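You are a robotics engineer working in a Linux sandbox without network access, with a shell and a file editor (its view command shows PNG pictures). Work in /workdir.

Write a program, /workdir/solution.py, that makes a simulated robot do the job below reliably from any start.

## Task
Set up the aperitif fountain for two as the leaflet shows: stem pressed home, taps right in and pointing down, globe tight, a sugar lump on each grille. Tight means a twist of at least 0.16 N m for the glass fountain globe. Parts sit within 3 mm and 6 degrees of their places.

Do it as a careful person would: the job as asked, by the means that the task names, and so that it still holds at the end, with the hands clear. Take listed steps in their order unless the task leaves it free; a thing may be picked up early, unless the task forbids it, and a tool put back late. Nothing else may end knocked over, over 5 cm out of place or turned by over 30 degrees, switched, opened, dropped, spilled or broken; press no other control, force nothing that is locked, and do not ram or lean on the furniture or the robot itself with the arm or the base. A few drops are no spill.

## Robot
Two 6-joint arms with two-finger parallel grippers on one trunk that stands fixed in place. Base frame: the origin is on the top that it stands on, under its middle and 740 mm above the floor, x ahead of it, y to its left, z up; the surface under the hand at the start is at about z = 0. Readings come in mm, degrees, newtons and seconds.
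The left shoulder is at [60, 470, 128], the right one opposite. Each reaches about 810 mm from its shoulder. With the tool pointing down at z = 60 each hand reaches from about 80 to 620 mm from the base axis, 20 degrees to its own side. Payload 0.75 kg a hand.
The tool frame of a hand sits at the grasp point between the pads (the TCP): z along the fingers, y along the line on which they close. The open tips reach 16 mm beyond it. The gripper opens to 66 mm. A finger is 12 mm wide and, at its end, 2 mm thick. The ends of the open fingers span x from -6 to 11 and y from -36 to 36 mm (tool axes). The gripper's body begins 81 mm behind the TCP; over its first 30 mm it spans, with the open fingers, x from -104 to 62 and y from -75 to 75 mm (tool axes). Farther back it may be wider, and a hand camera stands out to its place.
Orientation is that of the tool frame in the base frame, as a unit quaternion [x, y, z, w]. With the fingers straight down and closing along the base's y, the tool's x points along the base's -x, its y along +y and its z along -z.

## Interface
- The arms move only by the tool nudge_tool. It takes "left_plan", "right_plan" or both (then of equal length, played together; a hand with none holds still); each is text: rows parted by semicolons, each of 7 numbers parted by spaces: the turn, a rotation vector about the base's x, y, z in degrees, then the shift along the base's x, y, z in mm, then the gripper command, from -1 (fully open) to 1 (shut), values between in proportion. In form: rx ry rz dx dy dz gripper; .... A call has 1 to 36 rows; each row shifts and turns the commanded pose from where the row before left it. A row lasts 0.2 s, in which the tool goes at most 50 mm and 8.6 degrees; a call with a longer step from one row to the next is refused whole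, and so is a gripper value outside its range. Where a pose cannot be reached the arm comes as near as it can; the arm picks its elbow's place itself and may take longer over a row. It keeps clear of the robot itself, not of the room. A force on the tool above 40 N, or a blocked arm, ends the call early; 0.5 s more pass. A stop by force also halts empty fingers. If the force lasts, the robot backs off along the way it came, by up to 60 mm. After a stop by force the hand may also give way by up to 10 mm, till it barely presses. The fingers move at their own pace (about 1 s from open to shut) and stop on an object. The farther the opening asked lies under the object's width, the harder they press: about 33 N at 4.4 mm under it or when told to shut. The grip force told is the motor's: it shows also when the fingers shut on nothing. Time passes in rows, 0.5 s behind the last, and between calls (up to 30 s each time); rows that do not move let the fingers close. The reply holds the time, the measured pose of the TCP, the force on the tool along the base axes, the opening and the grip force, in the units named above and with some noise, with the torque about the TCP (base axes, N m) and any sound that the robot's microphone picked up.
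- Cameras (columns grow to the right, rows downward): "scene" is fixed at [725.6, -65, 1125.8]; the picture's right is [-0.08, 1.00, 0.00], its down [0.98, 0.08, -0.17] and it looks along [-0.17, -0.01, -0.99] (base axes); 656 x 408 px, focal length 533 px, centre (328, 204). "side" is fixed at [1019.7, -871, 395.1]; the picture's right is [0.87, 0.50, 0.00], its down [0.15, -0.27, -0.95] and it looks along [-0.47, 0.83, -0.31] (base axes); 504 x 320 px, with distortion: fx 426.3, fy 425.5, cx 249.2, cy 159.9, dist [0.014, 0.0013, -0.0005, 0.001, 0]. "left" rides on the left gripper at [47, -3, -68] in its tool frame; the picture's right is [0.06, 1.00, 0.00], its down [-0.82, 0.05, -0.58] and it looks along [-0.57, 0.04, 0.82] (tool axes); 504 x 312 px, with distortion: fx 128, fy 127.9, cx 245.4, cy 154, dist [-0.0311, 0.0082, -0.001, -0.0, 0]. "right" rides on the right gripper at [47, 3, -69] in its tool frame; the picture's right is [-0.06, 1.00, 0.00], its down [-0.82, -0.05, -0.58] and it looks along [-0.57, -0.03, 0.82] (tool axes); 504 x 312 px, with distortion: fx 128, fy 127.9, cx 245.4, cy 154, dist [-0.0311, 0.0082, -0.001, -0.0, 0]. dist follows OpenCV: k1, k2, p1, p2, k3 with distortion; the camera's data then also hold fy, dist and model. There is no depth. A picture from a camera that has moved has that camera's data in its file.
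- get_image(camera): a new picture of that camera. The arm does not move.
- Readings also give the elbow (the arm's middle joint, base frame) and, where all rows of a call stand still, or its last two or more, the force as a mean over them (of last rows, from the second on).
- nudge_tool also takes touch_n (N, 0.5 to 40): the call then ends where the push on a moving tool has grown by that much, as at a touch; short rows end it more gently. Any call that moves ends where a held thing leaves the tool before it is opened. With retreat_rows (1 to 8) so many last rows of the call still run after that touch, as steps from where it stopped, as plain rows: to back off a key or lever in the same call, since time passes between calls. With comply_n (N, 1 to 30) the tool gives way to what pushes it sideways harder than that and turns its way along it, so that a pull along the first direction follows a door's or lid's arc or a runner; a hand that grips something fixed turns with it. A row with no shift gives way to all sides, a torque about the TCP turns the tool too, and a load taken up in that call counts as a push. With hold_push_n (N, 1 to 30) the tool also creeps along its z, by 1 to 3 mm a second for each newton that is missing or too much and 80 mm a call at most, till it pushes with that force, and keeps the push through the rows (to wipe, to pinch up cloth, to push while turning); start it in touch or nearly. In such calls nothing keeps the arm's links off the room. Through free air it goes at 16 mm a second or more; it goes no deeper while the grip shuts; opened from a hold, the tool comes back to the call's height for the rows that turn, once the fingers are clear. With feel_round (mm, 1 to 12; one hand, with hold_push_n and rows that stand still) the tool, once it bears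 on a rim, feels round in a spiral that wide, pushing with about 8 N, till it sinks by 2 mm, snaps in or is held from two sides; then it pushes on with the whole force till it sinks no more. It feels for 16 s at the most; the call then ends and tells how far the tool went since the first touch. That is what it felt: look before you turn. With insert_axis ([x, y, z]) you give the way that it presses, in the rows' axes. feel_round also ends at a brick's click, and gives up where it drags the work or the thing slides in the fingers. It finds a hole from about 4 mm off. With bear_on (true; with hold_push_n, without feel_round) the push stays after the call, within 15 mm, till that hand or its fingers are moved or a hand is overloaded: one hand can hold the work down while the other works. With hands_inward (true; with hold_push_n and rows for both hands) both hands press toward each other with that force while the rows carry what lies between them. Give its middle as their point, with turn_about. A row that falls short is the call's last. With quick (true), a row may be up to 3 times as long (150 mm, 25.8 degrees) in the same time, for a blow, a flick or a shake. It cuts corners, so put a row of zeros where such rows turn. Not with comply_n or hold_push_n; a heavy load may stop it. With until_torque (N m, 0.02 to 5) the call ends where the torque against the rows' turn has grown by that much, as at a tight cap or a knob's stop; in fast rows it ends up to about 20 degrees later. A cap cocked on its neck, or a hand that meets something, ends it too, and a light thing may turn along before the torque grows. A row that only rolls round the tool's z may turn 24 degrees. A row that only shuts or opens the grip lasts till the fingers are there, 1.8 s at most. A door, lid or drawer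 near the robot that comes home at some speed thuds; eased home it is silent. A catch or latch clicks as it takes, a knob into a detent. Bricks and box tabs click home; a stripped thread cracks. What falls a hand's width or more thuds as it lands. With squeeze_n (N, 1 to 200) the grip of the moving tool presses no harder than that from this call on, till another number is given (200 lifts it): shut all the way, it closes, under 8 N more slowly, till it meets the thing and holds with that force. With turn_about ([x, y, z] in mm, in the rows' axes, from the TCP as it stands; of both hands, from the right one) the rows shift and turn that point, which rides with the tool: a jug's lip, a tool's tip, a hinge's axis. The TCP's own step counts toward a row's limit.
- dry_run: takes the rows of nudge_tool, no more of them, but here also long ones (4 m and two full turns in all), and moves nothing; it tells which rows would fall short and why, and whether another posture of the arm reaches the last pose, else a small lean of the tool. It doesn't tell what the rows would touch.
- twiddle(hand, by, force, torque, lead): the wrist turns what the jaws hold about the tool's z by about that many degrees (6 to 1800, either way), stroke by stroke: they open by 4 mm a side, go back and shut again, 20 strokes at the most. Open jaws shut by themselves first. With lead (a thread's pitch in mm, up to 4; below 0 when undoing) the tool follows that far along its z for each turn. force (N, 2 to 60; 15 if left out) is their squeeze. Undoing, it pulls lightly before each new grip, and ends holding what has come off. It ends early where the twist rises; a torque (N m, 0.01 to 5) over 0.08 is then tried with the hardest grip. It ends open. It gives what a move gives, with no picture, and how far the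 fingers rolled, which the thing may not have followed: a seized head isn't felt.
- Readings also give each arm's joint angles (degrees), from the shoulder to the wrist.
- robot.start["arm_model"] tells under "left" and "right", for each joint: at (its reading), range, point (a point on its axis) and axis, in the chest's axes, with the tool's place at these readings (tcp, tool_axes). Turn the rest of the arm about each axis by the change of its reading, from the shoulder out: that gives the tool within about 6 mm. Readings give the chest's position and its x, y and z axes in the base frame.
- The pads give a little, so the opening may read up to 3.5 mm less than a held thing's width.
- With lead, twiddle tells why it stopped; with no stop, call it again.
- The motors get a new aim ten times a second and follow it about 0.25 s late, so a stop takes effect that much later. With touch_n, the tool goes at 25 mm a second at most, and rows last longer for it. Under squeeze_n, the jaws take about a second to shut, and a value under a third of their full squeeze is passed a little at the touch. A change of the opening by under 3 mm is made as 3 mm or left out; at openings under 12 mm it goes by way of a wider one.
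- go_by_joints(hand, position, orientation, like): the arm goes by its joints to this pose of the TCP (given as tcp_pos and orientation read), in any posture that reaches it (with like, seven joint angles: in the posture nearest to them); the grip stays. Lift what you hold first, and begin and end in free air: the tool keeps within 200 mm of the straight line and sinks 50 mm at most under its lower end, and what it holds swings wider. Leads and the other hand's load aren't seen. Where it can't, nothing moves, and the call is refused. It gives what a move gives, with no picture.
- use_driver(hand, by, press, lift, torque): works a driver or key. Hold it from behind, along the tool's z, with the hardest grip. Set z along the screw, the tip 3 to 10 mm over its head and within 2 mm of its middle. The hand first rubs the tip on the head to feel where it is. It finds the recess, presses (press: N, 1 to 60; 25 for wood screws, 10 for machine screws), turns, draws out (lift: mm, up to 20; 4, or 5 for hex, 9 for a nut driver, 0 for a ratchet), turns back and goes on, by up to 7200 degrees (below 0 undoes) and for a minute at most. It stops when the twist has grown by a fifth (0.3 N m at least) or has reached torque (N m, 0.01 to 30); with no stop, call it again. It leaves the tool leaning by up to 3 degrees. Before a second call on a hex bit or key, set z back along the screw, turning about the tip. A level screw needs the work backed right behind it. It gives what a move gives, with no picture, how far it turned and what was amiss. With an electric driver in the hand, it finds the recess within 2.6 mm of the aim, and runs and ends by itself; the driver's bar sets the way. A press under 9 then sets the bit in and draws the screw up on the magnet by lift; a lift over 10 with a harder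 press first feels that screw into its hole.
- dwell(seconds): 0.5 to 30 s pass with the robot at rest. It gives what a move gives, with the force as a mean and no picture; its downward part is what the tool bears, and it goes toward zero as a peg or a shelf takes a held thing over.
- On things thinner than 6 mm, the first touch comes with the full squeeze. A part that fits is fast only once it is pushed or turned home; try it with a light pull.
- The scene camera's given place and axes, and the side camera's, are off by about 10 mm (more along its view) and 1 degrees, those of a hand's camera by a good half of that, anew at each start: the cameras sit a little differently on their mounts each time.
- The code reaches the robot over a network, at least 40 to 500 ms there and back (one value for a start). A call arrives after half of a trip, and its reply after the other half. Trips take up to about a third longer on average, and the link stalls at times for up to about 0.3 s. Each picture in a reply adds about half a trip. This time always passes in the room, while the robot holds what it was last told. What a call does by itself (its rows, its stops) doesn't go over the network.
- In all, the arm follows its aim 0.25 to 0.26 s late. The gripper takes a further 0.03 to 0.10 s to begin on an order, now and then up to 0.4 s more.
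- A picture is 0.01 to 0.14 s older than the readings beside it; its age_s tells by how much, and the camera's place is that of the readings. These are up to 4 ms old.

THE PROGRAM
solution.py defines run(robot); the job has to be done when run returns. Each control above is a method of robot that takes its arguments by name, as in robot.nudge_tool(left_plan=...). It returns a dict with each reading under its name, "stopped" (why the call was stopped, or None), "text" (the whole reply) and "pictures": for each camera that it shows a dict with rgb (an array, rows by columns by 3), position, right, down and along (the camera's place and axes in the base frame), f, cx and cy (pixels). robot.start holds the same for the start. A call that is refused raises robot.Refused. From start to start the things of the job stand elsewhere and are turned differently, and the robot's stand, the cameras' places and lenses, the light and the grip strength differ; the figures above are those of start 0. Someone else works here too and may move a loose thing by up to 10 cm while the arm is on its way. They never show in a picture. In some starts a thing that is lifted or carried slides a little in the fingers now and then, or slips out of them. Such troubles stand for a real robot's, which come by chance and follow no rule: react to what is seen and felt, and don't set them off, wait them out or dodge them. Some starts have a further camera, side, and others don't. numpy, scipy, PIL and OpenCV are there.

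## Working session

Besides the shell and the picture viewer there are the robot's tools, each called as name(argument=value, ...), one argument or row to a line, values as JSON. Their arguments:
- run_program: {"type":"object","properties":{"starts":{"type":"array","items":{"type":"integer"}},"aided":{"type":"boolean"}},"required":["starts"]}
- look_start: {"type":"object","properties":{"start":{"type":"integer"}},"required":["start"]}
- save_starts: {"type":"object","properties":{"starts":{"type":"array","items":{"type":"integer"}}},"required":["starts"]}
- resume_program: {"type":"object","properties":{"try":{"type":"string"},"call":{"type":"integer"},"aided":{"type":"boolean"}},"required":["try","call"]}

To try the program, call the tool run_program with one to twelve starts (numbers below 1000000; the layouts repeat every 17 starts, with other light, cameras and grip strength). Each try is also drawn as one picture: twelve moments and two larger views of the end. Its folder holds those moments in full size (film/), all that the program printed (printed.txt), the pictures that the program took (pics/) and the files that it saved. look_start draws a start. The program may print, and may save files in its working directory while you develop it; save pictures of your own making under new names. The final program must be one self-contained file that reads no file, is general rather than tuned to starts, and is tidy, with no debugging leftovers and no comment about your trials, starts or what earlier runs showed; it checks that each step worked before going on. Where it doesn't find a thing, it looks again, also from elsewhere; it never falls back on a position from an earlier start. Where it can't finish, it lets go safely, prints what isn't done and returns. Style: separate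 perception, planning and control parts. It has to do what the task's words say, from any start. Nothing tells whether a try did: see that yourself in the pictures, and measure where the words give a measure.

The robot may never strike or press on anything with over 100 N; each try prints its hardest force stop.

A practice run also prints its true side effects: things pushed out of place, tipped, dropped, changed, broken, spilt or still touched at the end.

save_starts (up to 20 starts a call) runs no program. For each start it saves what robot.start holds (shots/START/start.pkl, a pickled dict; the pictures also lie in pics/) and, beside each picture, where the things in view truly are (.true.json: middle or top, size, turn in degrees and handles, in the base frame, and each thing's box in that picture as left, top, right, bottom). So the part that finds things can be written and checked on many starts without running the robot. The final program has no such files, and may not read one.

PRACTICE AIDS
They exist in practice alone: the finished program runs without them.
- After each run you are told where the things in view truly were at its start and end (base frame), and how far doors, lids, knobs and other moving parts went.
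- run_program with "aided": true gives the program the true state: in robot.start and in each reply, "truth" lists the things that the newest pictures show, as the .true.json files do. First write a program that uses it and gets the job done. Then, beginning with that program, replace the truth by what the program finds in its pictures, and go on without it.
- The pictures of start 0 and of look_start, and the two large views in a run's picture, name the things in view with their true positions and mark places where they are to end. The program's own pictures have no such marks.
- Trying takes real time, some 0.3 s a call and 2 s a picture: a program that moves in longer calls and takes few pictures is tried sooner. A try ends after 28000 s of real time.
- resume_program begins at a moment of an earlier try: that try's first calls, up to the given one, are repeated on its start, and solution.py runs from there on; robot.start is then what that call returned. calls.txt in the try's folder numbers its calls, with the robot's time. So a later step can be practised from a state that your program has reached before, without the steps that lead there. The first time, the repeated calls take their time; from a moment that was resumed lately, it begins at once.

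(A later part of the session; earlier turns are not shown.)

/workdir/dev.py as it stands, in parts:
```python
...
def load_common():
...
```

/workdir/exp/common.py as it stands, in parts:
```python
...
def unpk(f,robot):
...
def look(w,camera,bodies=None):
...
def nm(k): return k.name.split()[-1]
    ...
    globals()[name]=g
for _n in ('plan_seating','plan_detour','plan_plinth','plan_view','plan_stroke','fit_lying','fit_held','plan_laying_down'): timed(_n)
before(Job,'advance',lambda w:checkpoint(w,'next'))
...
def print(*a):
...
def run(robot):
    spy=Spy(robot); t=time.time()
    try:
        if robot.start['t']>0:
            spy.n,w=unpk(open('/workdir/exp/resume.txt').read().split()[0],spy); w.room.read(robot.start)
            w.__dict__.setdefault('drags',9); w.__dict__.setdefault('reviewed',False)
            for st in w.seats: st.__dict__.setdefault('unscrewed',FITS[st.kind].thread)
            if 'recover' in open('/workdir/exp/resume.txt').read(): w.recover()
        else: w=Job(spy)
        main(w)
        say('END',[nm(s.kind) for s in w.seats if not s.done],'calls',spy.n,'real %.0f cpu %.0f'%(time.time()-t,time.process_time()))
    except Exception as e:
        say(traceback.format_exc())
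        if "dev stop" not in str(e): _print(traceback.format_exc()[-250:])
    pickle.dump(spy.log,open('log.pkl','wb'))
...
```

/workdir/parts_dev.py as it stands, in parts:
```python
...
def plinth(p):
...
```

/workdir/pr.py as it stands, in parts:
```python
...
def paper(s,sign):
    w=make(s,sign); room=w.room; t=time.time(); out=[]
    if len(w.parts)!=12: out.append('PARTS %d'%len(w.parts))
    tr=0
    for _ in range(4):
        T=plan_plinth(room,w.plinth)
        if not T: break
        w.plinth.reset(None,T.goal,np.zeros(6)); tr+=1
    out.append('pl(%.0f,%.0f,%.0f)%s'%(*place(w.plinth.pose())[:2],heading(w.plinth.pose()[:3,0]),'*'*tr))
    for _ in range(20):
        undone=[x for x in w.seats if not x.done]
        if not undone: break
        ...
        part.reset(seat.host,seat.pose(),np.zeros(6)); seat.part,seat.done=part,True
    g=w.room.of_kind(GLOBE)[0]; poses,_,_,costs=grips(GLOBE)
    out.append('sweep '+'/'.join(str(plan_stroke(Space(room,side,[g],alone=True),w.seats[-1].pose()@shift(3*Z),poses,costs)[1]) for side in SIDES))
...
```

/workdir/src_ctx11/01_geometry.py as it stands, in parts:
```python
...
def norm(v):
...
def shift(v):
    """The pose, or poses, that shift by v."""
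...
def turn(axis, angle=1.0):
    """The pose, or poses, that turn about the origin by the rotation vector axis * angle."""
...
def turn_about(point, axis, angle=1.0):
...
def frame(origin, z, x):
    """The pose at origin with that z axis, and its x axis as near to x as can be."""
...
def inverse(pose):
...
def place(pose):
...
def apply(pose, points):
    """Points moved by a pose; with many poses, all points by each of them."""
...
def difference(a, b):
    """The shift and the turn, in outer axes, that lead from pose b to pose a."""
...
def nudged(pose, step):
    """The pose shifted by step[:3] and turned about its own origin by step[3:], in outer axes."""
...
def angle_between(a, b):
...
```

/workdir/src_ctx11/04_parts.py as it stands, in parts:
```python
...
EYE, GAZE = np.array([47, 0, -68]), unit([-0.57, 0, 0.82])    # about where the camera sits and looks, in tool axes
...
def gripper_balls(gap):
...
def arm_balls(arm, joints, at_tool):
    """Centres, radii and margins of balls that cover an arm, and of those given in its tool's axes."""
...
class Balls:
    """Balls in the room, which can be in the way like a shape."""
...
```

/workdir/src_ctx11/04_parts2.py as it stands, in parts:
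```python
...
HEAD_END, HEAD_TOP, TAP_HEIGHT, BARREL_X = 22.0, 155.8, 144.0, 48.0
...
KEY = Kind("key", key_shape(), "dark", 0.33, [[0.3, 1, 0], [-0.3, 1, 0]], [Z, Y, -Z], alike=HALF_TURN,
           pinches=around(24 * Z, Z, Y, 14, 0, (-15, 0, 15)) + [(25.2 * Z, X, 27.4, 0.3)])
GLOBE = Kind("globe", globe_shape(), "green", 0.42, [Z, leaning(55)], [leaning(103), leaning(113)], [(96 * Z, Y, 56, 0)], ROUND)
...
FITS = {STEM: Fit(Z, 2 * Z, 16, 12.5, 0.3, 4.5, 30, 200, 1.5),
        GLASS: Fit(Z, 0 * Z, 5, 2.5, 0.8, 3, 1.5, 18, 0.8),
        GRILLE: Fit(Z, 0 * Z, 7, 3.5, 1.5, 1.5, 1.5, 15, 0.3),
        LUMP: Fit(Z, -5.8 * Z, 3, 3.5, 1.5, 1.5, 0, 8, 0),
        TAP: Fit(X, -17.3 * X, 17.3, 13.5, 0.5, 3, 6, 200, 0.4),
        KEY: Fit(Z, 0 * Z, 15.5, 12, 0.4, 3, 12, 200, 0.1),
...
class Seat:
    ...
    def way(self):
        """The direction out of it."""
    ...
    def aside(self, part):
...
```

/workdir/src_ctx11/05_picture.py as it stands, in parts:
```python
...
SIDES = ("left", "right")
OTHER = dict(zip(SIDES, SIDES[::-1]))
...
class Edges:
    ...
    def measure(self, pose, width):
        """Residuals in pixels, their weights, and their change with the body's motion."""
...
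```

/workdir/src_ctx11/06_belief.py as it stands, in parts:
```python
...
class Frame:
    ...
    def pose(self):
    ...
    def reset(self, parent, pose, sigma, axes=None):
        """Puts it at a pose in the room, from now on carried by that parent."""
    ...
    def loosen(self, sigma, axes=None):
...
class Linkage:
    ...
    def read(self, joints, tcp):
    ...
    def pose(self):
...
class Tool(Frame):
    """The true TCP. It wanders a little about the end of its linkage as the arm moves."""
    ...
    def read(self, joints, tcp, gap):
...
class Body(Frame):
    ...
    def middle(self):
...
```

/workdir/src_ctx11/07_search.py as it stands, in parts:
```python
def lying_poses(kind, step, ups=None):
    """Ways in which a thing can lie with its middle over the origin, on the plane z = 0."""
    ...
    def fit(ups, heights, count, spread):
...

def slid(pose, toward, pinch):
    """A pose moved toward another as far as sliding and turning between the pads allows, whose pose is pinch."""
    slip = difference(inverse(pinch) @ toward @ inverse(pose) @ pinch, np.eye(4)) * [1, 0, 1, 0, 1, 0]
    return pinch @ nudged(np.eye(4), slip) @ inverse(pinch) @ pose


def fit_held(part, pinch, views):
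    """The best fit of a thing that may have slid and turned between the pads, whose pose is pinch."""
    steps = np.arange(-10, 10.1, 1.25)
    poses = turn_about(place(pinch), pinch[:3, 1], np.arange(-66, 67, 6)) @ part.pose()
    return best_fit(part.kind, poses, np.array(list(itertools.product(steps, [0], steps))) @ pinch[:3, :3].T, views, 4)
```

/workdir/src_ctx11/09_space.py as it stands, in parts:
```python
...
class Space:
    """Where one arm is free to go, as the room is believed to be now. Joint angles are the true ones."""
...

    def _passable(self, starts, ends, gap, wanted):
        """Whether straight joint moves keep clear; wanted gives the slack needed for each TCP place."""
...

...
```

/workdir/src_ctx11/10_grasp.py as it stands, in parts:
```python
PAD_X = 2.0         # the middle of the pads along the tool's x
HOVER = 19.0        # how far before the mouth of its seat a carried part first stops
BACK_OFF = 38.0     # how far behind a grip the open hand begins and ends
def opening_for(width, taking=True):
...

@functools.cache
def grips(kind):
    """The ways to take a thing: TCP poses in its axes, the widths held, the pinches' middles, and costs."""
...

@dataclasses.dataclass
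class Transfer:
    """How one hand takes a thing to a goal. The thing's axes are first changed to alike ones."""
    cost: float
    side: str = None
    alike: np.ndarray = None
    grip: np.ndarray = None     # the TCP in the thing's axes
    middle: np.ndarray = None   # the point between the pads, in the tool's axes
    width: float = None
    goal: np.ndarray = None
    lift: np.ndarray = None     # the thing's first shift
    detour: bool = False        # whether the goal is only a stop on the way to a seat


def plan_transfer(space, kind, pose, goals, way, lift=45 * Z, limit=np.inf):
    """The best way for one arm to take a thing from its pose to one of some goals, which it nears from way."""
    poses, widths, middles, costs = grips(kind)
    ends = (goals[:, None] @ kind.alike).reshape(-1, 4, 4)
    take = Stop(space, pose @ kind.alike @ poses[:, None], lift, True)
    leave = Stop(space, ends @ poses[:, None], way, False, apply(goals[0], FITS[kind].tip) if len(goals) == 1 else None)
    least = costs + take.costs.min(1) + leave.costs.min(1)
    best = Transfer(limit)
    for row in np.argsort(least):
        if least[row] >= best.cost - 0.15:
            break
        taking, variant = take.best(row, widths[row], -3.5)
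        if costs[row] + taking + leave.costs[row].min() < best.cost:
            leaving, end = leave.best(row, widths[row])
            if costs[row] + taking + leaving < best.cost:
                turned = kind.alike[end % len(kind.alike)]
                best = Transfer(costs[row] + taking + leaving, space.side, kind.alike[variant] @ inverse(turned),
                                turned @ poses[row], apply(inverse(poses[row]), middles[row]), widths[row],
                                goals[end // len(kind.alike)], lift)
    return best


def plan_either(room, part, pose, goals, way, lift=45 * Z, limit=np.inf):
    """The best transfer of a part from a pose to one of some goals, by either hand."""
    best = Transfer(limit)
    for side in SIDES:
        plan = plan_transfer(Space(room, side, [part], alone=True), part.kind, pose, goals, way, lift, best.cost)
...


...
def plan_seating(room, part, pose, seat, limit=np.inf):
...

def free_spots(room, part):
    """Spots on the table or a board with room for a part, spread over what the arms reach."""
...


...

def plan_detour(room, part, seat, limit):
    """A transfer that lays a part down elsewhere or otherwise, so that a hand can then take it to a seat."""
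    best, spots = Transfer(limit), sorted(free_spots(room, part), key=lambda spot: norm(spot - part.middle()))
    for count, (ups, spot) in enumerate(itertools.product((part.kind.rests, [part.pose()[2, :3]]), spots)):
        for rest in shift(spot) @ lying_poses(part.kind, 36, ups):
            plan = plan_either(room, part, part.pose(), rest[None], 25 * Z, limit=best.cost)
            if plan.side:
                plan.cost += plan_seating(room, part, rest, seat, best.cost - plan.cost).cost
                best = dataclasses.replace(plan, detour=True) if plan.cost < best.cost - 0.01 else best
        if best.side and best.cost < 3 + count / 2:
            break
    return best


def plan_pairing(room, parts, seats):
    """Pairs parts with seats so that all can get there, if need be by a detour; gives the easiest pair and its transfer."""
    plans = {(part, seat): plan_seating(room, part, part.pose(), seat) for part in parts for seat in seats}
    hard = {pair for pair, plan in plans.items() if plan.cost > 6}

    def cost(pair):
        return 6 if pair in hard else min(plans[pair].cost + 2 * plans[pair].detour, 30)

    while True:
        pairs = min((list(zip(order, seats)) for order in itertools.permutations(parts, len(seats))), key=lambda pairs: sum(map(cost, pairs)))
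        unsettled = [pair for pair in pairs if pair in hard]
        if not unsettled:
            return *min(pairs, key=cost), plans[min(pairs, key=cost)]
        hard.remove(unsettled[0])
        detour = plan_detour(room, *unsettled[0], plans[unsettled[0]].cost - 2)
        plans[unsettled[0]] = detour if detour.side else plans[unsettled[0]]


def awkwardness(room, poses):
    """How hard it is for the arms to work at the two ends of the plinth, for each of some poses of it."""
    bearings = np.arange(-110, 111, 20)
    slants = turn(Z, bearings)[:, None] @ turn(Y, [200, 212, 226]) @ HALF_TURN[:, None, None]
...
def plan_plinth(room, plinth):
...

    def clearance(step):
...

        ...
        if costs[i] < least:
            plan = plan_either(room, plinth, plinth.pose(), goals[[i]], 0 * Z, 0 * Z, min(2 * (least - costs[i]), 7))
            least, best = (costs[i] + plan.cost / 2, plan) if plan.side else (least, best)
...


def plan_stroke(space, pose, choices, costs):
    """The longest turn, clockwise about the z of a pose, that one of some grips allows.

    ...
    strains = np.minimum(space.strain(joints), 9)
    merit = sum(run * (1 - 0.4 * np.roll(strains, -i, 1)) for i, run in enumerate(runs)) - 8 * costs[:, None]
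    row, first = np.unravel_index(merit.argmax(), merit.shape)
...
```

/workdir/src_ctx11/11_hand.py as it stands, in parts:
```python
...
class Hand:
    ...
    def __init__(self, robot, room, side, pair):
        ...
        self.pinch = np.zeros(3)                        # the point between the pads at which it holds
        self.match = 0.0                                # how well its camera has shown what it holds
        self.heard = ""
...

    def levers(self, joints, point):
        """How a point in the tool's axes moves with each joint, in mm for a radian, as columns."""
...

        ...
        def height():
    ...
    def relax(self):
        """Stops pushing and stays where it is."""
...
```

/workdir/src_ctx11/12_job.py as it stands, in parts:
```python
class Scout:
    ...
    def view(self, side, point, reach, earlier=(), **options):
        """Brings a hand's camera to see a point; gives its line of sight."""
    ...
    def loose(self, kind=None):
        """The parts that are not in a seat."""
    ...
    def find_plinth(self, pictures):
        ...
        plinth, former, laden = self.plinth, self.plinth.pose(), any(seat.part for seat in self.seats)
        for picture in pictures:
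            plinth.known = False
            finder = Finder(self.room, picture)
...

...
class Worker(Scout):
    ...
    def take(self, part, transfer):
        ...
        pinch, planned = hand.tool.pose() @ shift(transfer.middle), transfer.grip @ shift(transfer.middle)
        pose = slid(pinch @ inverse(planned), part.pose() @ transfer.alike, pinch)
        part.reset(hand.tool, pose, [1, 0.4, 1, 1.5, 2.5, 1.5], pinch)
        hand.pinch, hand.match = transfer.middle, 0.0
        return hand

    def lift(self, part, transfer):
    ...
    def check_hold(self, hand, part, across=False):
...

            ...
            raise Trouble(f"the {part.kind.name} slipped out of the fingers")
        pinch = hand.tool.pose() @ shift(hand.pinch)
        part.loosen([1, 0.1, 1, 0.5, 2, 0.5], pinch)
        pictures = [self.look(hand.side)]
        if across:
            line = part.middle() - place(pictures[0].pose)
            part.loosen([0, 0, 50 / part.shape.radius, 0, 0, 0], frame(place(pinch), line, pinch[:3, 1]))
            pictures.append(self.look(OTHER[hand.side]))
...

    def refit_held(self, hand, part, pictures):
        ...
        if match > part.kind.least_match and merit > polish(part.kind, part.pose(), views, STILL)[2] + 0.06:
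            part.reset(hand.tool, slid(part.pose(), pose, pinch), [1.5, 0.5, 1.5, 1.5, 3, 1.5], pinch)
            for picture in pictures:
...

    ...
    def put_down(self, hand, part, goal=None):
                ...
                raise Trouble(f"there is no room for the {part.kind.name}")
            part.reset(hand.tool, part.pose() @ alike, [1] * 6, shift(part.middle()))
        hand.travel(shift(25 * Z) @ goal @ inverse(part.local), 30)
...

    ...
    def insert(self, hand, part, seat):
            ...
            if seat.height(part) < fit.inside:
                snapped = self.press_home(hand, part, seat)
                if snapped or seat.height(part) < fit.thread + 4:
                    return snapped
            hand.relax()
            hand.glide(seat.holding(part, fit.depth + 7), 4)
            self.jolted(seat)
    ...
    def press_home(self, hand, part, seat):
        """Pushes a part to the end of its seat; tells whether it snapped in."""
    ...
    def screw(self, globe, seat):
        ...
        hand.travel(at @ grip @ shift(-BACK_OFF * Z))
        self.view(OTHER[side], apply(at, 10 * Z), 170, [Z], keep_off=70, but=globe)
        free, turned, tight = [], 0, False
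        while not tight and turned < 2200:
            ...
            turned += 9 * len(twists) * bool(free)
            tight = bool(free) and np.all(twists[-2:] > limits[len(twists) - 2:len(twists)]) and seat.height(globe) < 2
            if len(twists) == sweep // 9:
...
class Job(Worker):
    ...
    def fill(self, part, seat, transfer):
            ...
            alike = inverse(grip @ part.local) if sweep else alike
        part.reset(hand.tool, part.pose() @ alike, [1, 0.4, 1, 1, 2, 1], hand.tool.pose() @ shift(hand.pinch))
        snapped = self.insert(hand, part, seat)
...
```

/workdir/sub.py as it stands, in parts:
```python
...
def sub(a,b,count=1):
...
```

```bash
cd /workdir
python3 - <<'E'
import re
s=open('src/10_grasp.py').read()
a=s.index('@functools.cache\ndef grips'); b=s.index('def plan_either')
new='''@dataclasses.dataclass
class Grips:
    """Ways to take a thing, one in each row of the arrays, in the thing's axes."""
    poses: np.ndarray   # of the TCP
    widths: np.ndarray
    middles: np.ndarray
    rolls: np.ndarray   # the axis of the round piece that is held, else zero
    costs: np.ndarray

    def __getitem__(self, rows):
        return Grips(*(column[rows] for column in vars(self).values()))


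@functools.cache
def grips(kind):
    """All grips in which the gripper touches a thing only with its pads."""
    turns = (turn(Z, [0, 180])[:, None] @ turn(Y, np.arange(0, 360, 10))).reshape(-1, 4, 4)
    found = []
    for pinch, depth in itertools.product(kind.pinches, (3, 8, 13) if kind is KEY else (3, 7, 11)):
        poses = frame(pinch.middle, pinch.axis, Z if abs(pinch.axis[2]) < 0.7 else X) @ turn(X, 90) @ turns @ shift([-PAD_X, 0, -depth])
        for gap, back, needed in ((pinch.width + 3.5, 0, 0), *((opening_for(pinch.width), back, 1.5) for back in (0, 10, 22))):
            balls = gripper_balls(gap)
            room = kind.shape.clearance(apply(poses @ shift(-back * Z), balls[:, :3])) - balls[:, 3]
            poses = poses[np.all(room > needed + (balls[:, 4] > 2) * 3, 1)]
        found.extend((pose, pinch.width, pinch.middle, pinch.roll, pinch.cost + (depth - 3) ** 2 / 130) for pose in poses)
    return Grips(*(np.array(column) for column in zip(*found)))


def stop_costs(space, tools, width, way, taking, least_slack, limit):
    """The cost of taking or leaving a thing at each of some tool poses; way is the thing's shift from or to there."""
    opening, costs = opening_for(width, taking), np.full(tools.shape[:-2], np.inf)
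    balls = gripper_balls(opening)
    chosen = (tools[..., 2, :3] @ balls[:, :3].T + tools[..., 2, 3:] - balls[:, 3] - balls[:, 4]).min(-1) > least_slack
    joints = space.postures(np.stack([tools[chosen], tools[chosen] @ shift(-BACK_OFF * Z), shift(way) @ tools[chosen]]))
    strain, slack = np.max(space.strain(joints) * [[1], [0.7], [0.7]], 0), np.full(chosen.sum(), 7.0)
    there, behind, under_way = joints
    for postures, gap in ((there, opening), ((2 * there + behind) / 3, opening), (behind, opening), (under_way, width)):
        hopeful = (strain < np.broadcast_to(limit, costs.shape)[chosen]) & (slack > least_slack)
        slack = np.where(hopeful, slack, -np.inf)
        slack[hopeful] = np.minimum(slack[hopeful], space.slack(postures[hopeful], gap, most=7))
    costs[chosen] = np.where(slack > least_slack, strain + np.square((7 - slack) / 6) + 0.6 * np.maximum(-slack, 0), np.inf)
    return costs


def grip_costs(space, kind, choices, poses, way, taking, limit):
    """The costs of a stop for each grip, each pose of the thing, and each of its alike axes; a limit goes for each grip."""
    tools = poses[:, None] @ kind.alike @ choices.poses[:, None, None]
    costs, limit = np.full(tools.shape[:-2], np.inf), np.broadcast_to(limit, len(tools))
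    for width in np.unique(choices.widths):
        rows = (choices.widths == width) & (limit > 0)
        costs[rows] = stop_costs(space, tools[rows], width, way, taking, -3.5 if taking else 0, limit[rows, None, None])
    return costs


def blindness(kind, in_tool):
    """A cost for holding a thing so that the hand's camera does not look toward its tip."""
    return np.clip((angle_between(apply(in_tool, FITS[kind].tip) - EYE, GAZE) - 36) / 10, 0, 1.5)


@dataclasses.dataclass
class Transfer:
    """How one hand takes a thing to a goal. The thing's axes are first changed to alike ones."""
    cost: float
    side: str = None
    alike: np.ndarray = None
    grip: np.ndarray = None     # the TCP in the thing's axes
    middle: np.ndarray = None   # the point between the pads, in the tool's axes
    roll: np.ndarray = None     # the axis about which the thing can roll between the pads, in its own axes
    width: float = None
    goal: np.ndarray = None
    lift: np.ndarray = None     # the thing's first shift
    detour: bool = False        # whether the goal is only a stop on the way to a seat


def plan_transfer(space, kind, pose, goal, way, lift, limit):
    """The best way for one arm to take a thing from its pose to a goal, which it nears from way."""
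    choices = grips(kind)
    costs = choices.costs + blindness(kind, inverse(choices.poses))
    taking = grip_costs(space, kind, choices, pose[None], lift, True, limit - costs)[:, 0]
    costs = costs + taking.min(1)
    leaving = grip_costs(space, kind, choices, goal[None], way, False, np.where(costs < limit, min(limit, 99) - costs, 0))[:, 0]
    costs = costs + leaving.min(1)
    row = costs.argmin()
    if not costs[row] < limit:
        return Transfer(limit)
    grip, turned = choices[row], kind.alike[leaving[row].argmin()]
    return Transfer(costs[row], space.side, kind.alike[taking[row].argmin()] @ inverse(turned), turned @ grip.poses,
                    apply(inverse(grip.poses), grip.middles), apply(turned, grip.rolls), grip.widths, goal, lift)


'''
s=s[:a]+new+s[b:]
a=s.index('def plan_either'); b=s.index('def free_spots')
new='''def plan_either(room, part, goal, way, lift=45 * Z, limit=np.inf):
    """The best transfer of a part to a goal, by either hand."""
    best = Transfer(limit)
    for side in SIDES:
        plan = plan_transfer(Space(room, side, [part], alone=True), part.kind, part.pose(), goal, way, lift, best.cost)
        best = plan if plan.side else best
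    return best


def approach(seat):
    return seat.way() * (FITS[seat.kind].depth + HOVER)


def plan_leaving(room, side, part, goals, way):
    """The best of some goals for a part as it lies in a hand: the cost, the goal, and the part's alike axes for it."""
    kind, space = part.kind, Space(room, side, alone=True)
    costs = stop_costs(space, goals[:, None] @ kind.alike @ inverse(part.local), space.tool.gap + 1, way, False, -1, 99)
    goal, alike = np.unravel_index(costs.argmin(), costs.shape)
    return costs.min(), goals[goal], inverse(kind.alike[alike])


'''
s=s[:a]+new+s[b:]
a=s.index('def plan_detour'); b=s.index('def plan_pairing')
new='''def plan_detour(room, part, seat, limit):
    """A transfer that lays a part down elsewhere or otherwise, so that a hand can then take it to a seat.

    Where one such stop will not do, any stop that changes how the part lies serves as a beginning.
    """
    kind, choices, spaces = part.kind, grips(part.kind), [Space(room, side, [part], alone=True) for side in SIDES]

    def ends(pose, way, taking):
        return [choices.costs + grip_costs(space, kind, choices, pose[None], way, taking, 8).min((1, 2)) for space in spaces]

    def leg(known_ends, rests, way, taking):
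        best = np.full(len(rests), np.inf)
        for space, costs in zip(spaces, known_ends):
            rows = np.flatnonzero(costs < 8)
            rows = np.random.default_rng(0).permutation(rows)[:500]
            more = grip_costs(space, kind, choices[rows], rests, way, taking, 8).min(2, initial=np.inf)
            best = np.minimum(best, (costs[rows, None] + more).min(0, initial=np.inf))
        return best

    first, last = ends(part.pose(), 45 * Z, True), ends(seat.pose(), approach(seat), False)
    spots, best = sorted(free_spots(room, part), key=lambda spot: norm(spot - part.middle())), (limit, None)
    for count, (ups, spot) in enumerate(itertools.product((kind.rests, [part.pose()[2, :3]]), spots)):
        rests = shift(spot) @ lying_poses(kind, 36, ups)
        costs = leg(first, rests, 25 * Z, False)
        hopeful = costs < best[0]
        costs[hopeful] += np.minimum(leg(last, rests[hopeful], 45 * Z, True), 30 + 10 * (ups is not kind.rests))
        best = min(best, (costs.min(), rests[costs.argmin()]), key=lambda stop: stop[0])
        if best[1] is not None and best[0] < 3 + count / 2:
            break
    if best[1] is None:
        return Transfer(limit)
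    return dataclasses.replace(plan_either(room, part, best[1], 25 * Z), cost=best[0], detour=True)


'''
s=s[:a]+new+s[b:]
s=s.replace("plan_seating(room, part, part.pose(), seat) for part","plan_either(room, part, seat.pose(), approach(seat)) for part")
s=s.replace("min(plans[pair].cost + 2 * plans[pair].detour, 30)","min(plans[pair].cost + 2 * plans[pair].detour, 60)")
s=s.replace("plan_either(room, plinth, plinth.pose(), goals[[i]], 0 * Z, 0 * Z,","plan_either(room, plinth, goals[i], 0 * Z, 0 * Z,")
s=s.replace('''def plan_stroke(space, pose, choices, costs):''','''def plan_stroke(space, pose, choices, costs=0):''').replace("8 * costs[:, None]","8 * np.reshape(costs, (-1, 1))")
open('src/10_grasp.py','w').write(s)
E
python3 - <<'E'
import os; os.chdir('/workdir')
from sub import sub
sub('''def around(middle, axis, first, width, cost, angles):
    """Pinches across a round piece, with the closing axis turned from the first by some angles."""
    return [(middle, apply(turn(axis, angle), first), width, cost) for angle in angles]
''','''@dataclasses.dataclass
class Pinch:
    """A place where the pads can shut on a thing."""
    middle: np.ndarray
    axis: np.ndarray            # along which they shut
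    width: float
    cost: float = 0
    roll: tuple = (0, 0, 0)     # the axis of a round piece


def around(middle, axis, first, width, cost, angles):
    """Pinches across a round piece, with the closing axis turned from the first by some angles."""
    return [Pinch(middle, apply(turn(axis, angle), first), width, cost, axis) for angle in angles]
''')
sub('pinches=[(32 * Z, X, 33.8, 0), (32 * Z, Y, 27.4, 0)]','pinches=[Pinch(32 * Z, X, 33.8), Pinch(32 * Z, Y, 27.4)]')
sub('[(144 * Z, X, 44, 0.7), (144 * Z, Y, 24.8, 0.7)]','[Pinch(144 * Z, X, 44, 0.7), Pinch(144 * Z, Y, 24.8, 0.7)]')
sub('[(69 * Z, Y, 51.7, 0)]','[Pinch(69 * Z, Y, 51.7)]')
sub('[(12 * Z, Y, 58.4, 0)]','[Pinch(12 * Z, Y, 58.4)]')
sub('[(3.5 * Z, Y, 18, 0), (3.5 * Z, X, 27, 0.2)]','[Pinch(3.5 * Z, Y, 18), Pinch(3.5 * Z, X, 27, 0.2)]')
sub('''around(23 * X, X, Y, 11.3, 0.2, range(0, 180, 15)) + around([BARREL_X, 0, 1.5], Z, Y, 20, 0, range(-45, 46, 15)))''',
'''around(23 * X, X, Y, 11.3, 0.2, range(0, 180, 15))
           + [pinch for angle in range(-45, 46, 15) for pinch in around([BARREL_X, 0, 1.5], Z, Y, 20, (angle / 42) ** 2, [angle])])''')
sub('''[(25.2 * Z, X, 27.4, 0.3)])''','''[Pinch(25.2 * Z, X, 27.4, 0.3)] + around(8 * Z, Z, Y, 8, 1, range(0, 180, 30)))''')
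sub('[(96 * Z, Y, 56, 0)]','[Pinch(96 * Z, Y, 56)]')
sub('''        poses, _, _, costs = grips(GLOBE)
        at = seat.pose() @ shift(3 * Z)
        plans = {side: plan_stroke(Space(self.room, side, [globe], alone=True), at, poses, costs) for side in SIDES}''',
'''        at, choices = seat.pose() @ shift(3 * Z), grips(GLOBE)
        plans = {side: plan_stroke(Space(self.room, side, [globe], alone=True), at, choices.poses, choices.costs) for side in SIDES}''')
sub("inverse(part.local)[None], np.zeros(1))","inverse(part.local)[None])")
sub("plan_either(self.room, part, part.pose(), seat.pose()[None], way, way)","plan_either(self.room, part, seat.pose(), way, way)")
E
sed -i "s/'plan_seating',/'plan_pairing',/" exp/common.py
sed -i 's/poses,_,_,costs=grips(GLOBE)/poses,costs=grips(GLOBE).poses,grips(GLOBE).costs/' pr.py
ls runs/030_start6/ck | tail -5; ls runs/030_start3/ck | tr '\n' ' '
cat > k3.py <<'E'
exec(open('/workdir/dev.py').read()); load_common()
for f in sys.argv[1:]:
    n,w=unpk(f,None); undone=[s for s in w.seats if not s.done]; seats=[s for s in undone if s.kind is undone[0].kind]
    t=time.time(); grips(seats[0].kind); t1=time.time()
    part,seat,T=plan_pairing(w.room,w.loose(seats[0].kind),seats)
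    print(f,nm(part.kind),part.middle(),'up',part.pose()[2,:3],T.side,T.cost,T.width,T.detour,*([place(T.goal),T.goal[2,:3]] if T.side else []),'grips %.1f plan %.1f'%(t1-t,time.time()-t1),len(grips(part.kind).costs))
E
```

```text
0508_next.pkl
0508_recover.pkl
0513_next.pkl
0517_recover.pkl
0521_next.pkl
0007_next.pkl 0032_next.pkl 0085_next.pkl 0141_next.pkl 0224_next.pkl 0269_next.pkl 0303_next.pkl 0355_next.pkl 0383_next.pkl 0435_next.pkl 0475_next.pkl 0528_next.pkl 0548_next.pkl 0590_next.pkl 0601_next.pkl 0659_next.pkl 0661_recover.pkl 0665_next.pkl 0666_recover.pkl 0670_next.pkl 
```

```bash
cd /workdir; export OMP_NUM_THREADS=1; python3 k3.py runs/030_start6/ck/0521_next.pkl runs/030_start3/ck/0{032,085,224,303,383,435,475,528,548,601}_next.pkl 2>&1 | cut -c1-220
```

```text
runs/030_start6/ck/0521_next.pkl key [502.34 436.7   23.5 ] up [-0.06 -0.01 -1.  ] left 7.427359839580117 8.0 True [450. 357.  16.] [0.29 0.96 0.  ] grips 0.1 plan 0.8 1136
runs/030_start3/ck/0032_next.pkl stem [409.68 306.74  24.38] up [-0.  1.  0.] left 3.147267131221462 14.4 False [430.32  10.37  20.28] [-0.  0.  1.] grips 0.1 plan 0.1 1610
runs/030_start3/ck/0085_next.pkl glass [ 507.55 -200.07   53.41] up [0.42 0.01 0.91] right 0.0 51.7 False [484.77 -31.13  19.46] [-0.  0.  1.] grips 0.0 plan 1.1 210
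runs/030_start3/ck/0224_next.pkl grille [ 640.4  -181.16   16.15] up [-0.02 -0.03  1.  ] right 0.0483505039172293 58.4 False [483.8  -31.57  94.68] [-0.  0.  1.] grips 0.0 plan 0.4 216
runs/030_start3/ck/0303_next.pkl lump [ 593.29 -378.82   13.78] up [-0.  0.  1.] right 2.6639204105099337 27 False [483.81 -31.8  110.27] [-0.  0.  1.] grips 0.0 plan 0.2 432
runs/030_start3/ck/0383_next.pkl tap [492.39 403.84  18.33] up [0.24 0.   0.97] left 0.0 20.0 False [412.39  26.19 164.74] [ 0. -0.  1.] grips 0.1 plan 0.5 2672
runs/030_start3/ck/0435_next.pkl tap [ 537.06 -306.2    28.2 ] up [0.02 0.03 1.  ] right 0.3230769230769231 11.3 False [446.69  -1.83 164.64] [-0.  0.  1.] grips 0.0 plan 0.1 2672
runs/030_start3/ck/0475_next.pkl key [584.9  325.53  16.63] up [ 0.16  0.98 -0.14] left 3.1340891622879816 27.4 False [374.44  55.14 159.95] [-0.03 -0.01  1.  ] grips 0.0 plan 0.9 1136
runs/030_start3/ck/0528_next.pkl key [ 513.38 -487.15    8.45] up [-0.17  0.98 -0.13] right 7.521723148750976 8.0 True [ 435.98 -391.08   18.96] [-0.17  0.98 -0.13] grips 0.0 plan 0.7 1136
runs/030_start3/ck/0548_next.pkl key [ 495.07 -225.16   16.99] up [-0.17  0.98 -0.13] right 4.8689341368619 27.4 False [483.72 -32.33 159.99] [-0.02 -0.01  1.  ] grips 0.0 plan 0.0 1136
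runs/030_start3/ck/0601_next.pkl globe [ 393.16 -187.56   60.52] up [-0.  0.  1.] right 0.0 56 False [429.61  11.67 176.6 ] [-0.  0.  1.] grips 0.0 plan 0.3 118
```

```bash
cd /workdir; python3 - <<'E'
from sub import sub
sub("around(8 * Z, Z, Y, 8, 1, range","around(8 * Z, Z, Y, 8, 2, range")
sub('''def slid(pose, toward, pinch):
    """A pose moved toward another as far as sliding and turning between the pads allows, whose pose is pinch."""
    slip = difference(inverse(pinch) @ toward @ inverse(pose) @ pinch, np.eye(4)) * [1, 0, 1, 0, 1, 0]
    return pinch @ nudged(np.eye(4), slip) @ inverse(pinch) @ pose


def fit_held(part, pinch, views):
    """The best fit of a thing that may have slid and turned between the pads, whose pose is pinch."""
    steps = np.arange(-10, 10.1, 1.25)
    poses = turn_about(place(pinch), pinch[:3, 1], np.arange(-66, 67, 6)) @ part.pose()
''','''def slid(pose, toward, pinch, roll):
    """A pose moved toward another as far as the pads allow, whose pose is pinch: by sliding, turning, and rolling."""
    slip = difference(inverse(pinch) @ toward @ inverse(pose) @ pinch, np.eye(4))
    rolling = np.concatenate([np.zeros(3), (inverse(pinch) @ pose)[:3, :3] @ roll])
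    return pinch @ nudged(np.eye(4), slip * [1, 0, 1, 0, 1, 0] + rolling * (rolling @ slip)) @ inverse(pinch) @ pose


def fit_held(part, pinch, roll, views):
    """The best fit of a thing that may have slid, turned and rolled between the pads, whose pose is pinch."""
    steps, rolls = np.arange(-10, 10.1, 1.25), np.arange(-16, 17, 8) if roll.any() else [0]
    rolled = turn_about(place(pinch), part.pose()[:3, :3] @ roll, rolls) @ part.pose()
    poses = (turn_about(place(pinch), pinch[:3, 1], np.arange(-66, 67, 6))[:, None] @ rolled).reshape(-1, 4, 4)
''')
sub('''        pose = slid(pinch @ inverse(planned), part.pose() @ transfer.alike, pinch)
        part.reset(hand.tool, pose, [1, 0.4, 1, 1.5, 2.5, 1.5], pinch)
        hand.pinch, hand.match = transfer.middle, 0.0
        return hand
''','''        hand.pinch, hand.roll, hand.match = transfer.middle, transfer.roll, 0.0
        self.hold(hand, part, slid(pinch @ inverse(planned), part.pose() @ transfer.alike, pinch, hand.roll))
        return hand

    def hold(self, hand, part, pose):
        """Notes that a part has newly come to lie in a hand."""
        part.reset(hand.tool, pose, [0.3, 0.4, 0.3, 1.4, 1, 1.4], hand.pads())
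        self.allow_slip(hand, part, 1.2)

    def allow_slip(self, hand, part, share):
        """Allows for a part's sliding, turning and rolling between the pads."""
        part.loosen(share * np.array([1, 0.1, 1, 0.5, 2, 0.5]), hand.pads())
        if hand.roll.any():
            part.loosen([0, 0, 0, 0, 0, 2 * share ** 2], frame(place(hand.pads()), part.pose()[:3, :3] @ hand.roll, hand.pads()[:3, 1]))
''')
sub('''        pinch = hand.tool.pose() @ shift(hand.pinch)
        part.loosen([1, 0.1, 1, 0.5, 2, 0.5], pinch)
        pictures = [self.look(hand.side)]
        if across:
            line = part.middle() - place(pictures[0].pose)
            part.loosen([0, 0, 50 / part.shape.radius, 0, 0, 0], frame(place(pinch), line, pinch[:3, 1]))''',
'''        self.allow_slip(hand, part, 1)
        pictures = [self.look(hand.side)]
        if across:
            line = part.middle() - place(pictures[0].pose)
            part.loosen([0, 0, 50 / part.shape.radius, 0, 0, 0], frame(place(hand.pads()), line, hand.pads()[:3, 1]))''')
sub('''        pinch = hand.tool.pose() @ shift(hand.pinch)
        for picture in pictures:
            picture.pose''','''        for picture in pictures:
            picture.pose''')
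sub("fit_held(part, pinch, views)","fit_held(part, hand.pads(), hand.roll, views)")
sub("part.reset(hand.tool, slid(part.pose(), pose, pinch), [1.5, 0.5, 1.5, 1.5, 3, 1.5], pinch)","self.hold(hand, part, slid(part.pose(), pose, hand.pads(), hand.roll))")
sub("part.reset(hand.tool, part.pose() @ alike, [1, 0.4, 1, 1, 2, 1], hand.tool.pose() @ shift(hand.pinch))","self.hold(hand, part, part.pose() @ alike)")
sub("part.reset(hand.tool, part.pose() @ alike, [1] * 6, shift(part.middle()))","self.hold(hand, part, part.pose() @ alike)")
sub('''        self.match = 0.0                                # how''','''        self.roll = np.zeros(3)                         # the axis of a round piece that it holds, in that thing's axes
        self.match = 0.0                                # how''')
sub('''    def levers(self, joints, point):''','''    def pads(self):
        """The tool's axes at the point between the pads."""
        return self.tool.pose() @ shift(self.pinch)

    def levers(self, joints, point):''')
sub('''                snapped = self.press_home(hand, part, seat)
                if snapped or seat.height(part) < fit.thread + 4:
                    return snapped
            hand.relax()
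''','''                if self.press_home(hand, part, seat):
                    return True
                if fit.depth > 10:
                    hand.relax()
                    self.measure(hand, part, seat, lines)
                if seat.height(part) < fit.thread + 4 and norm(seat.aside(part)) < 3.5:
                    return False
            hand.relax()
''')
sub('''        self.view(OTHER[side], apply(at, 10 * Z), 170, [Z], keep_off=70, but=globe)
''','''        self.room.suspect.append(Space(self.room, side).swept(turn_about(place(at), Z, -np.arange(0, sweep + 1, 12)) @ at @ grip))
        with contextlib.suppress(Trouble):
            self.view(OTHER[side], apply(at, 10 * Z), 150, [Z], keep_off=22, but=globe)
        self.room.suspect.clear()
''')
sub('''    def _passable(self''','''    def swept(self, poses):
        """The room that the arm takes up in some tool poses, as an obstacle."""
        joints = self.postures(poses)
        centres, radii, margins = arm_balls(self.arm, joints[~np.isnan(joints[:, 0])], gripper_balls(Tool.OPEN))
        return Balls(centres.reshape(-1, 3), np.tile(radii + margins, len(centres))), np.eye(4)

    def _passable(self''')
sub("limits[len(twists) - 2:len(twists)]) and seat.height(globe) < 2","limits[len(twists) - 2:len(twists)]) and (seat.height(globe) < 2 or turned > 1000)")
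E
sed -n 50,62p src/01_geometry.py
sed -i "s/            for st in w.seats: st.__dict__/            for h in w.hands.values(): h.__dict__.setdefault('roll',np.zeros(3))\n&/" exp/common.py
cat zz.py; cat rl.py; python3 rl.py 030.0 glass 120 175 | cut -c1-200
```

```text
def turn(axis, angle=1.0):
    """The pose, or poses, that turn about the origin by the rotation vector axis * angle."""
    vector = np.asarray(axis, float) * np.asarray(angle, float)[..., None]
    pose = shift(np.zeros_like(vector))
    matrices = Rotation.from_rotvec(vector.reshape(-1, 3), degrees=True).as_matrix()
    pose[..., :3, :3] = matrices.reshape(vector.shape + (3,))
    return pose


def turn_about(point, axis, angle=1.0):
    return shift(point) @ turn(axis, angle) @ shift(-np.asarray(point))


# python3 zz.py KIND half run:n ... : zoom on the body of that kind nearest to the view axis, after the look
exec(open('/workdir/dev.py').read()); load_common()
tiles=[]; kind=BY_WORD.get(sys.argv[1],PLINTH); H=float(sys.argv[2])
for a in sys.argv[3:]:
    run,n=a.split(':'); run=run if '_' in run else run.replace('.','_start'); room,P,T=snap(run,int(n)); room.see(P); P.pose=room.cameras[P.camera].pose()
    g=min(room.of_kind(kind),key=lambda b:norm(b.middle()-place(P.pose))*(1+angle_between(b.middle()-place(P.pose),P.pose[:3,2])/60))
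    uv=P.project(g.middle()); half=P.focal[0]*H/norm(g.middle()-place(P.pose))
    marks=[(Edges(P,b.shape,b.pose(),room.blockers(P.camera,b)).pixels,(0,0,255) if b is g else (0,200,0)) for b in room.bodies if b.known and b.kind is not LEAFLET]
    marks+=[(Edges(P,sh,po).pixels,(255,255,0)) for t in room.tools.values() for sh,po in t.fingers()]
    if os.environ.get('ONE'): tiles.append(zoom(P,uv,half,int(os.environ['ONE']),marks,label='%s %s %s'%(a,P.camera,g.match and round(g.match,2)))); continue
    tiles+=[zoom(P,uv,half,340,label='%s %s %s'%(a,P.camera,g.match and round(g.match,2))),zoom(P,uv,half,340,marks)]
sheet(tiles,min(len(tiles),1400//tiles[0].shape[0]))
# python3 rl.py RUN kind first last : believed vs true offset from the nearest seat, look by look
exec(open('/workdir/dev.py').read()); load_common()
run=sys.argv[1].replace('.','_start'); kind=BY_WORD[sys.argv[2]]; a,b=int(sys.argv[3]),int(sys.argv[4]); PT=None
def cen(T,w,p):
    c=[t for t in T if 'size' in t and not t['name'].startswith('board') and t['name'].endswith(w)]
    return min(c,key=lambda t:norm(t['centre']-p)) if c else None
for f in snaps(run):
    n=int(f.split('/')[-1][:4])
    if not a<=n<=b: continue
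    room,P,T=unsnap(f); pl=room.of_kind(PLINTH)[0]
    part=next((x for x in room.of_kind(kind) if x.parent in room.tools.values()),None) or min(room.of_kind(kind),key=lambda x:norm(x.middle()-place(P.pose)))
    def rl(x): return apply(inverse(pl.pose()),x.middle())
    r0=rl(part); room.see(P); r1=rl(part)
    PT=cen(T,'plinth',pl.middle()) or PT; t=cen(T,sys.argv[2],part.middle()); s=''
    if PT and t and norm(t['centre']-part.middle())<30:
        F=shift(np.array(PT['centre'])*[1,1,0])@turn(Z,PT['yaw']); s='true %s err %s'%(apply(inverse(F),np.array(t['centre'])).round(1),(r1-apply(inverse(F),np.array(t['centre']))).round(1))
    print(n,P.camera[0],'held' if part.parent in room.tools.values() else '',r0.round(1),'->',r1.round(1),s,' '.join('%s:%.2f'%(nm(x.kind)[:3],x.match) for x in room.bodies if x.match and x.kind not in BOARDS and norm(x.middle()-pl.middle())<200))
121 r  [ 387.7 -297.3   44.5] -> [ 387.6 -297.    44.7] true [ 388.3 -295.8   45. ] err [-0.7 -1.2 -0.3] 
126 r held [ 385.9 -298.6   86.1] -> [ 386.3 -299.    86.4] true [ 386.  -297.8   88. ] err [ 0.2 -1.2 -1.6] 
129 r held [71.6  1.  85.7] -> [73.1 -0.  88.2] true [70.4  2.9 86. ] err [ 2.7 -2.9  2.2] pli:0.65 ste:0.50 gla:0.44 gla:0.46
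132 r held [72.   0.9 77.7] -> [72.3  0.5 78.3] true [69.7  3.6 76. ] err [ 2.6 -3.1  2.3] pli:0.67 ste:0.43 gla:0.44 gla:0.39
133 l held [72.3  0.5 78.3] -> [72.1  0.7 77.2] true [69.7  3.6 76. ] err [ 2.4 -2.9  1.2] pli:0.60 ste:0.57 gla:0.30
135 r held [70.7  0.4 71.7] -> [71.2 -0.6 73.3] true [68.2  2.3 71. ] err [ 3.  -2.9  2.3] pli:0.68 ste:0.48 gla:0.46 gla:0.41
136 l held [71.2 -0.6 73.3] -> [70.9 -0.2 71.3] true [68.2  2.3 71. ] err [ 2.7 -2.5  0.3] pli:0.59 ste:0.57 gla:0.33
149 r held [69.5 -0.4 68.1] -> [70.  -0.6 69.7] true [66.8  2.4 68. ] err [ 3.2 -3.   1.7] pli:0.68 ste:0.56 gla:0.42 gla:0.47
150 l held [70.  -0.6 69.7] -> [69.8 -0.3 68.7] true [66.8  2.4 68. ] err [ 3.  -2.7  0.7] pli:0.60 ste:0.59 gla:0.35
157 r held [69.2 -0.3 71. ] -> [69.8 -0.8 72.7] true [66.1  3.2 71. ] err [ 3.7 -4.   1.7] pli:0.69 ste:0.52 gla:0.38 gla:0.44
158 l held [69.8 -0.8 72.7] -> [69.5 -0.5 71.4] true [66.1  3.2 71. ] err [ 3.3 -3.7  0.4] pli:0.59 ste:0.61 gla:0.31
171 r held [70.3 -0.6 72.9] -> [69.9 -0.1 74.3] true [66.9  3.8 72. ] err [ 3.  -4.   2.3] pli:0.69 ste:0.50 gla:0.43 gla:0.43
172 l held [69.9 -0.1 74.3] -> [69.4  0.7 71.9] true [66.9  3.8 72. ] err [ 2.5 -3.1 -0.1] pli:0.59 ste:0.58 gla:0.40
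```

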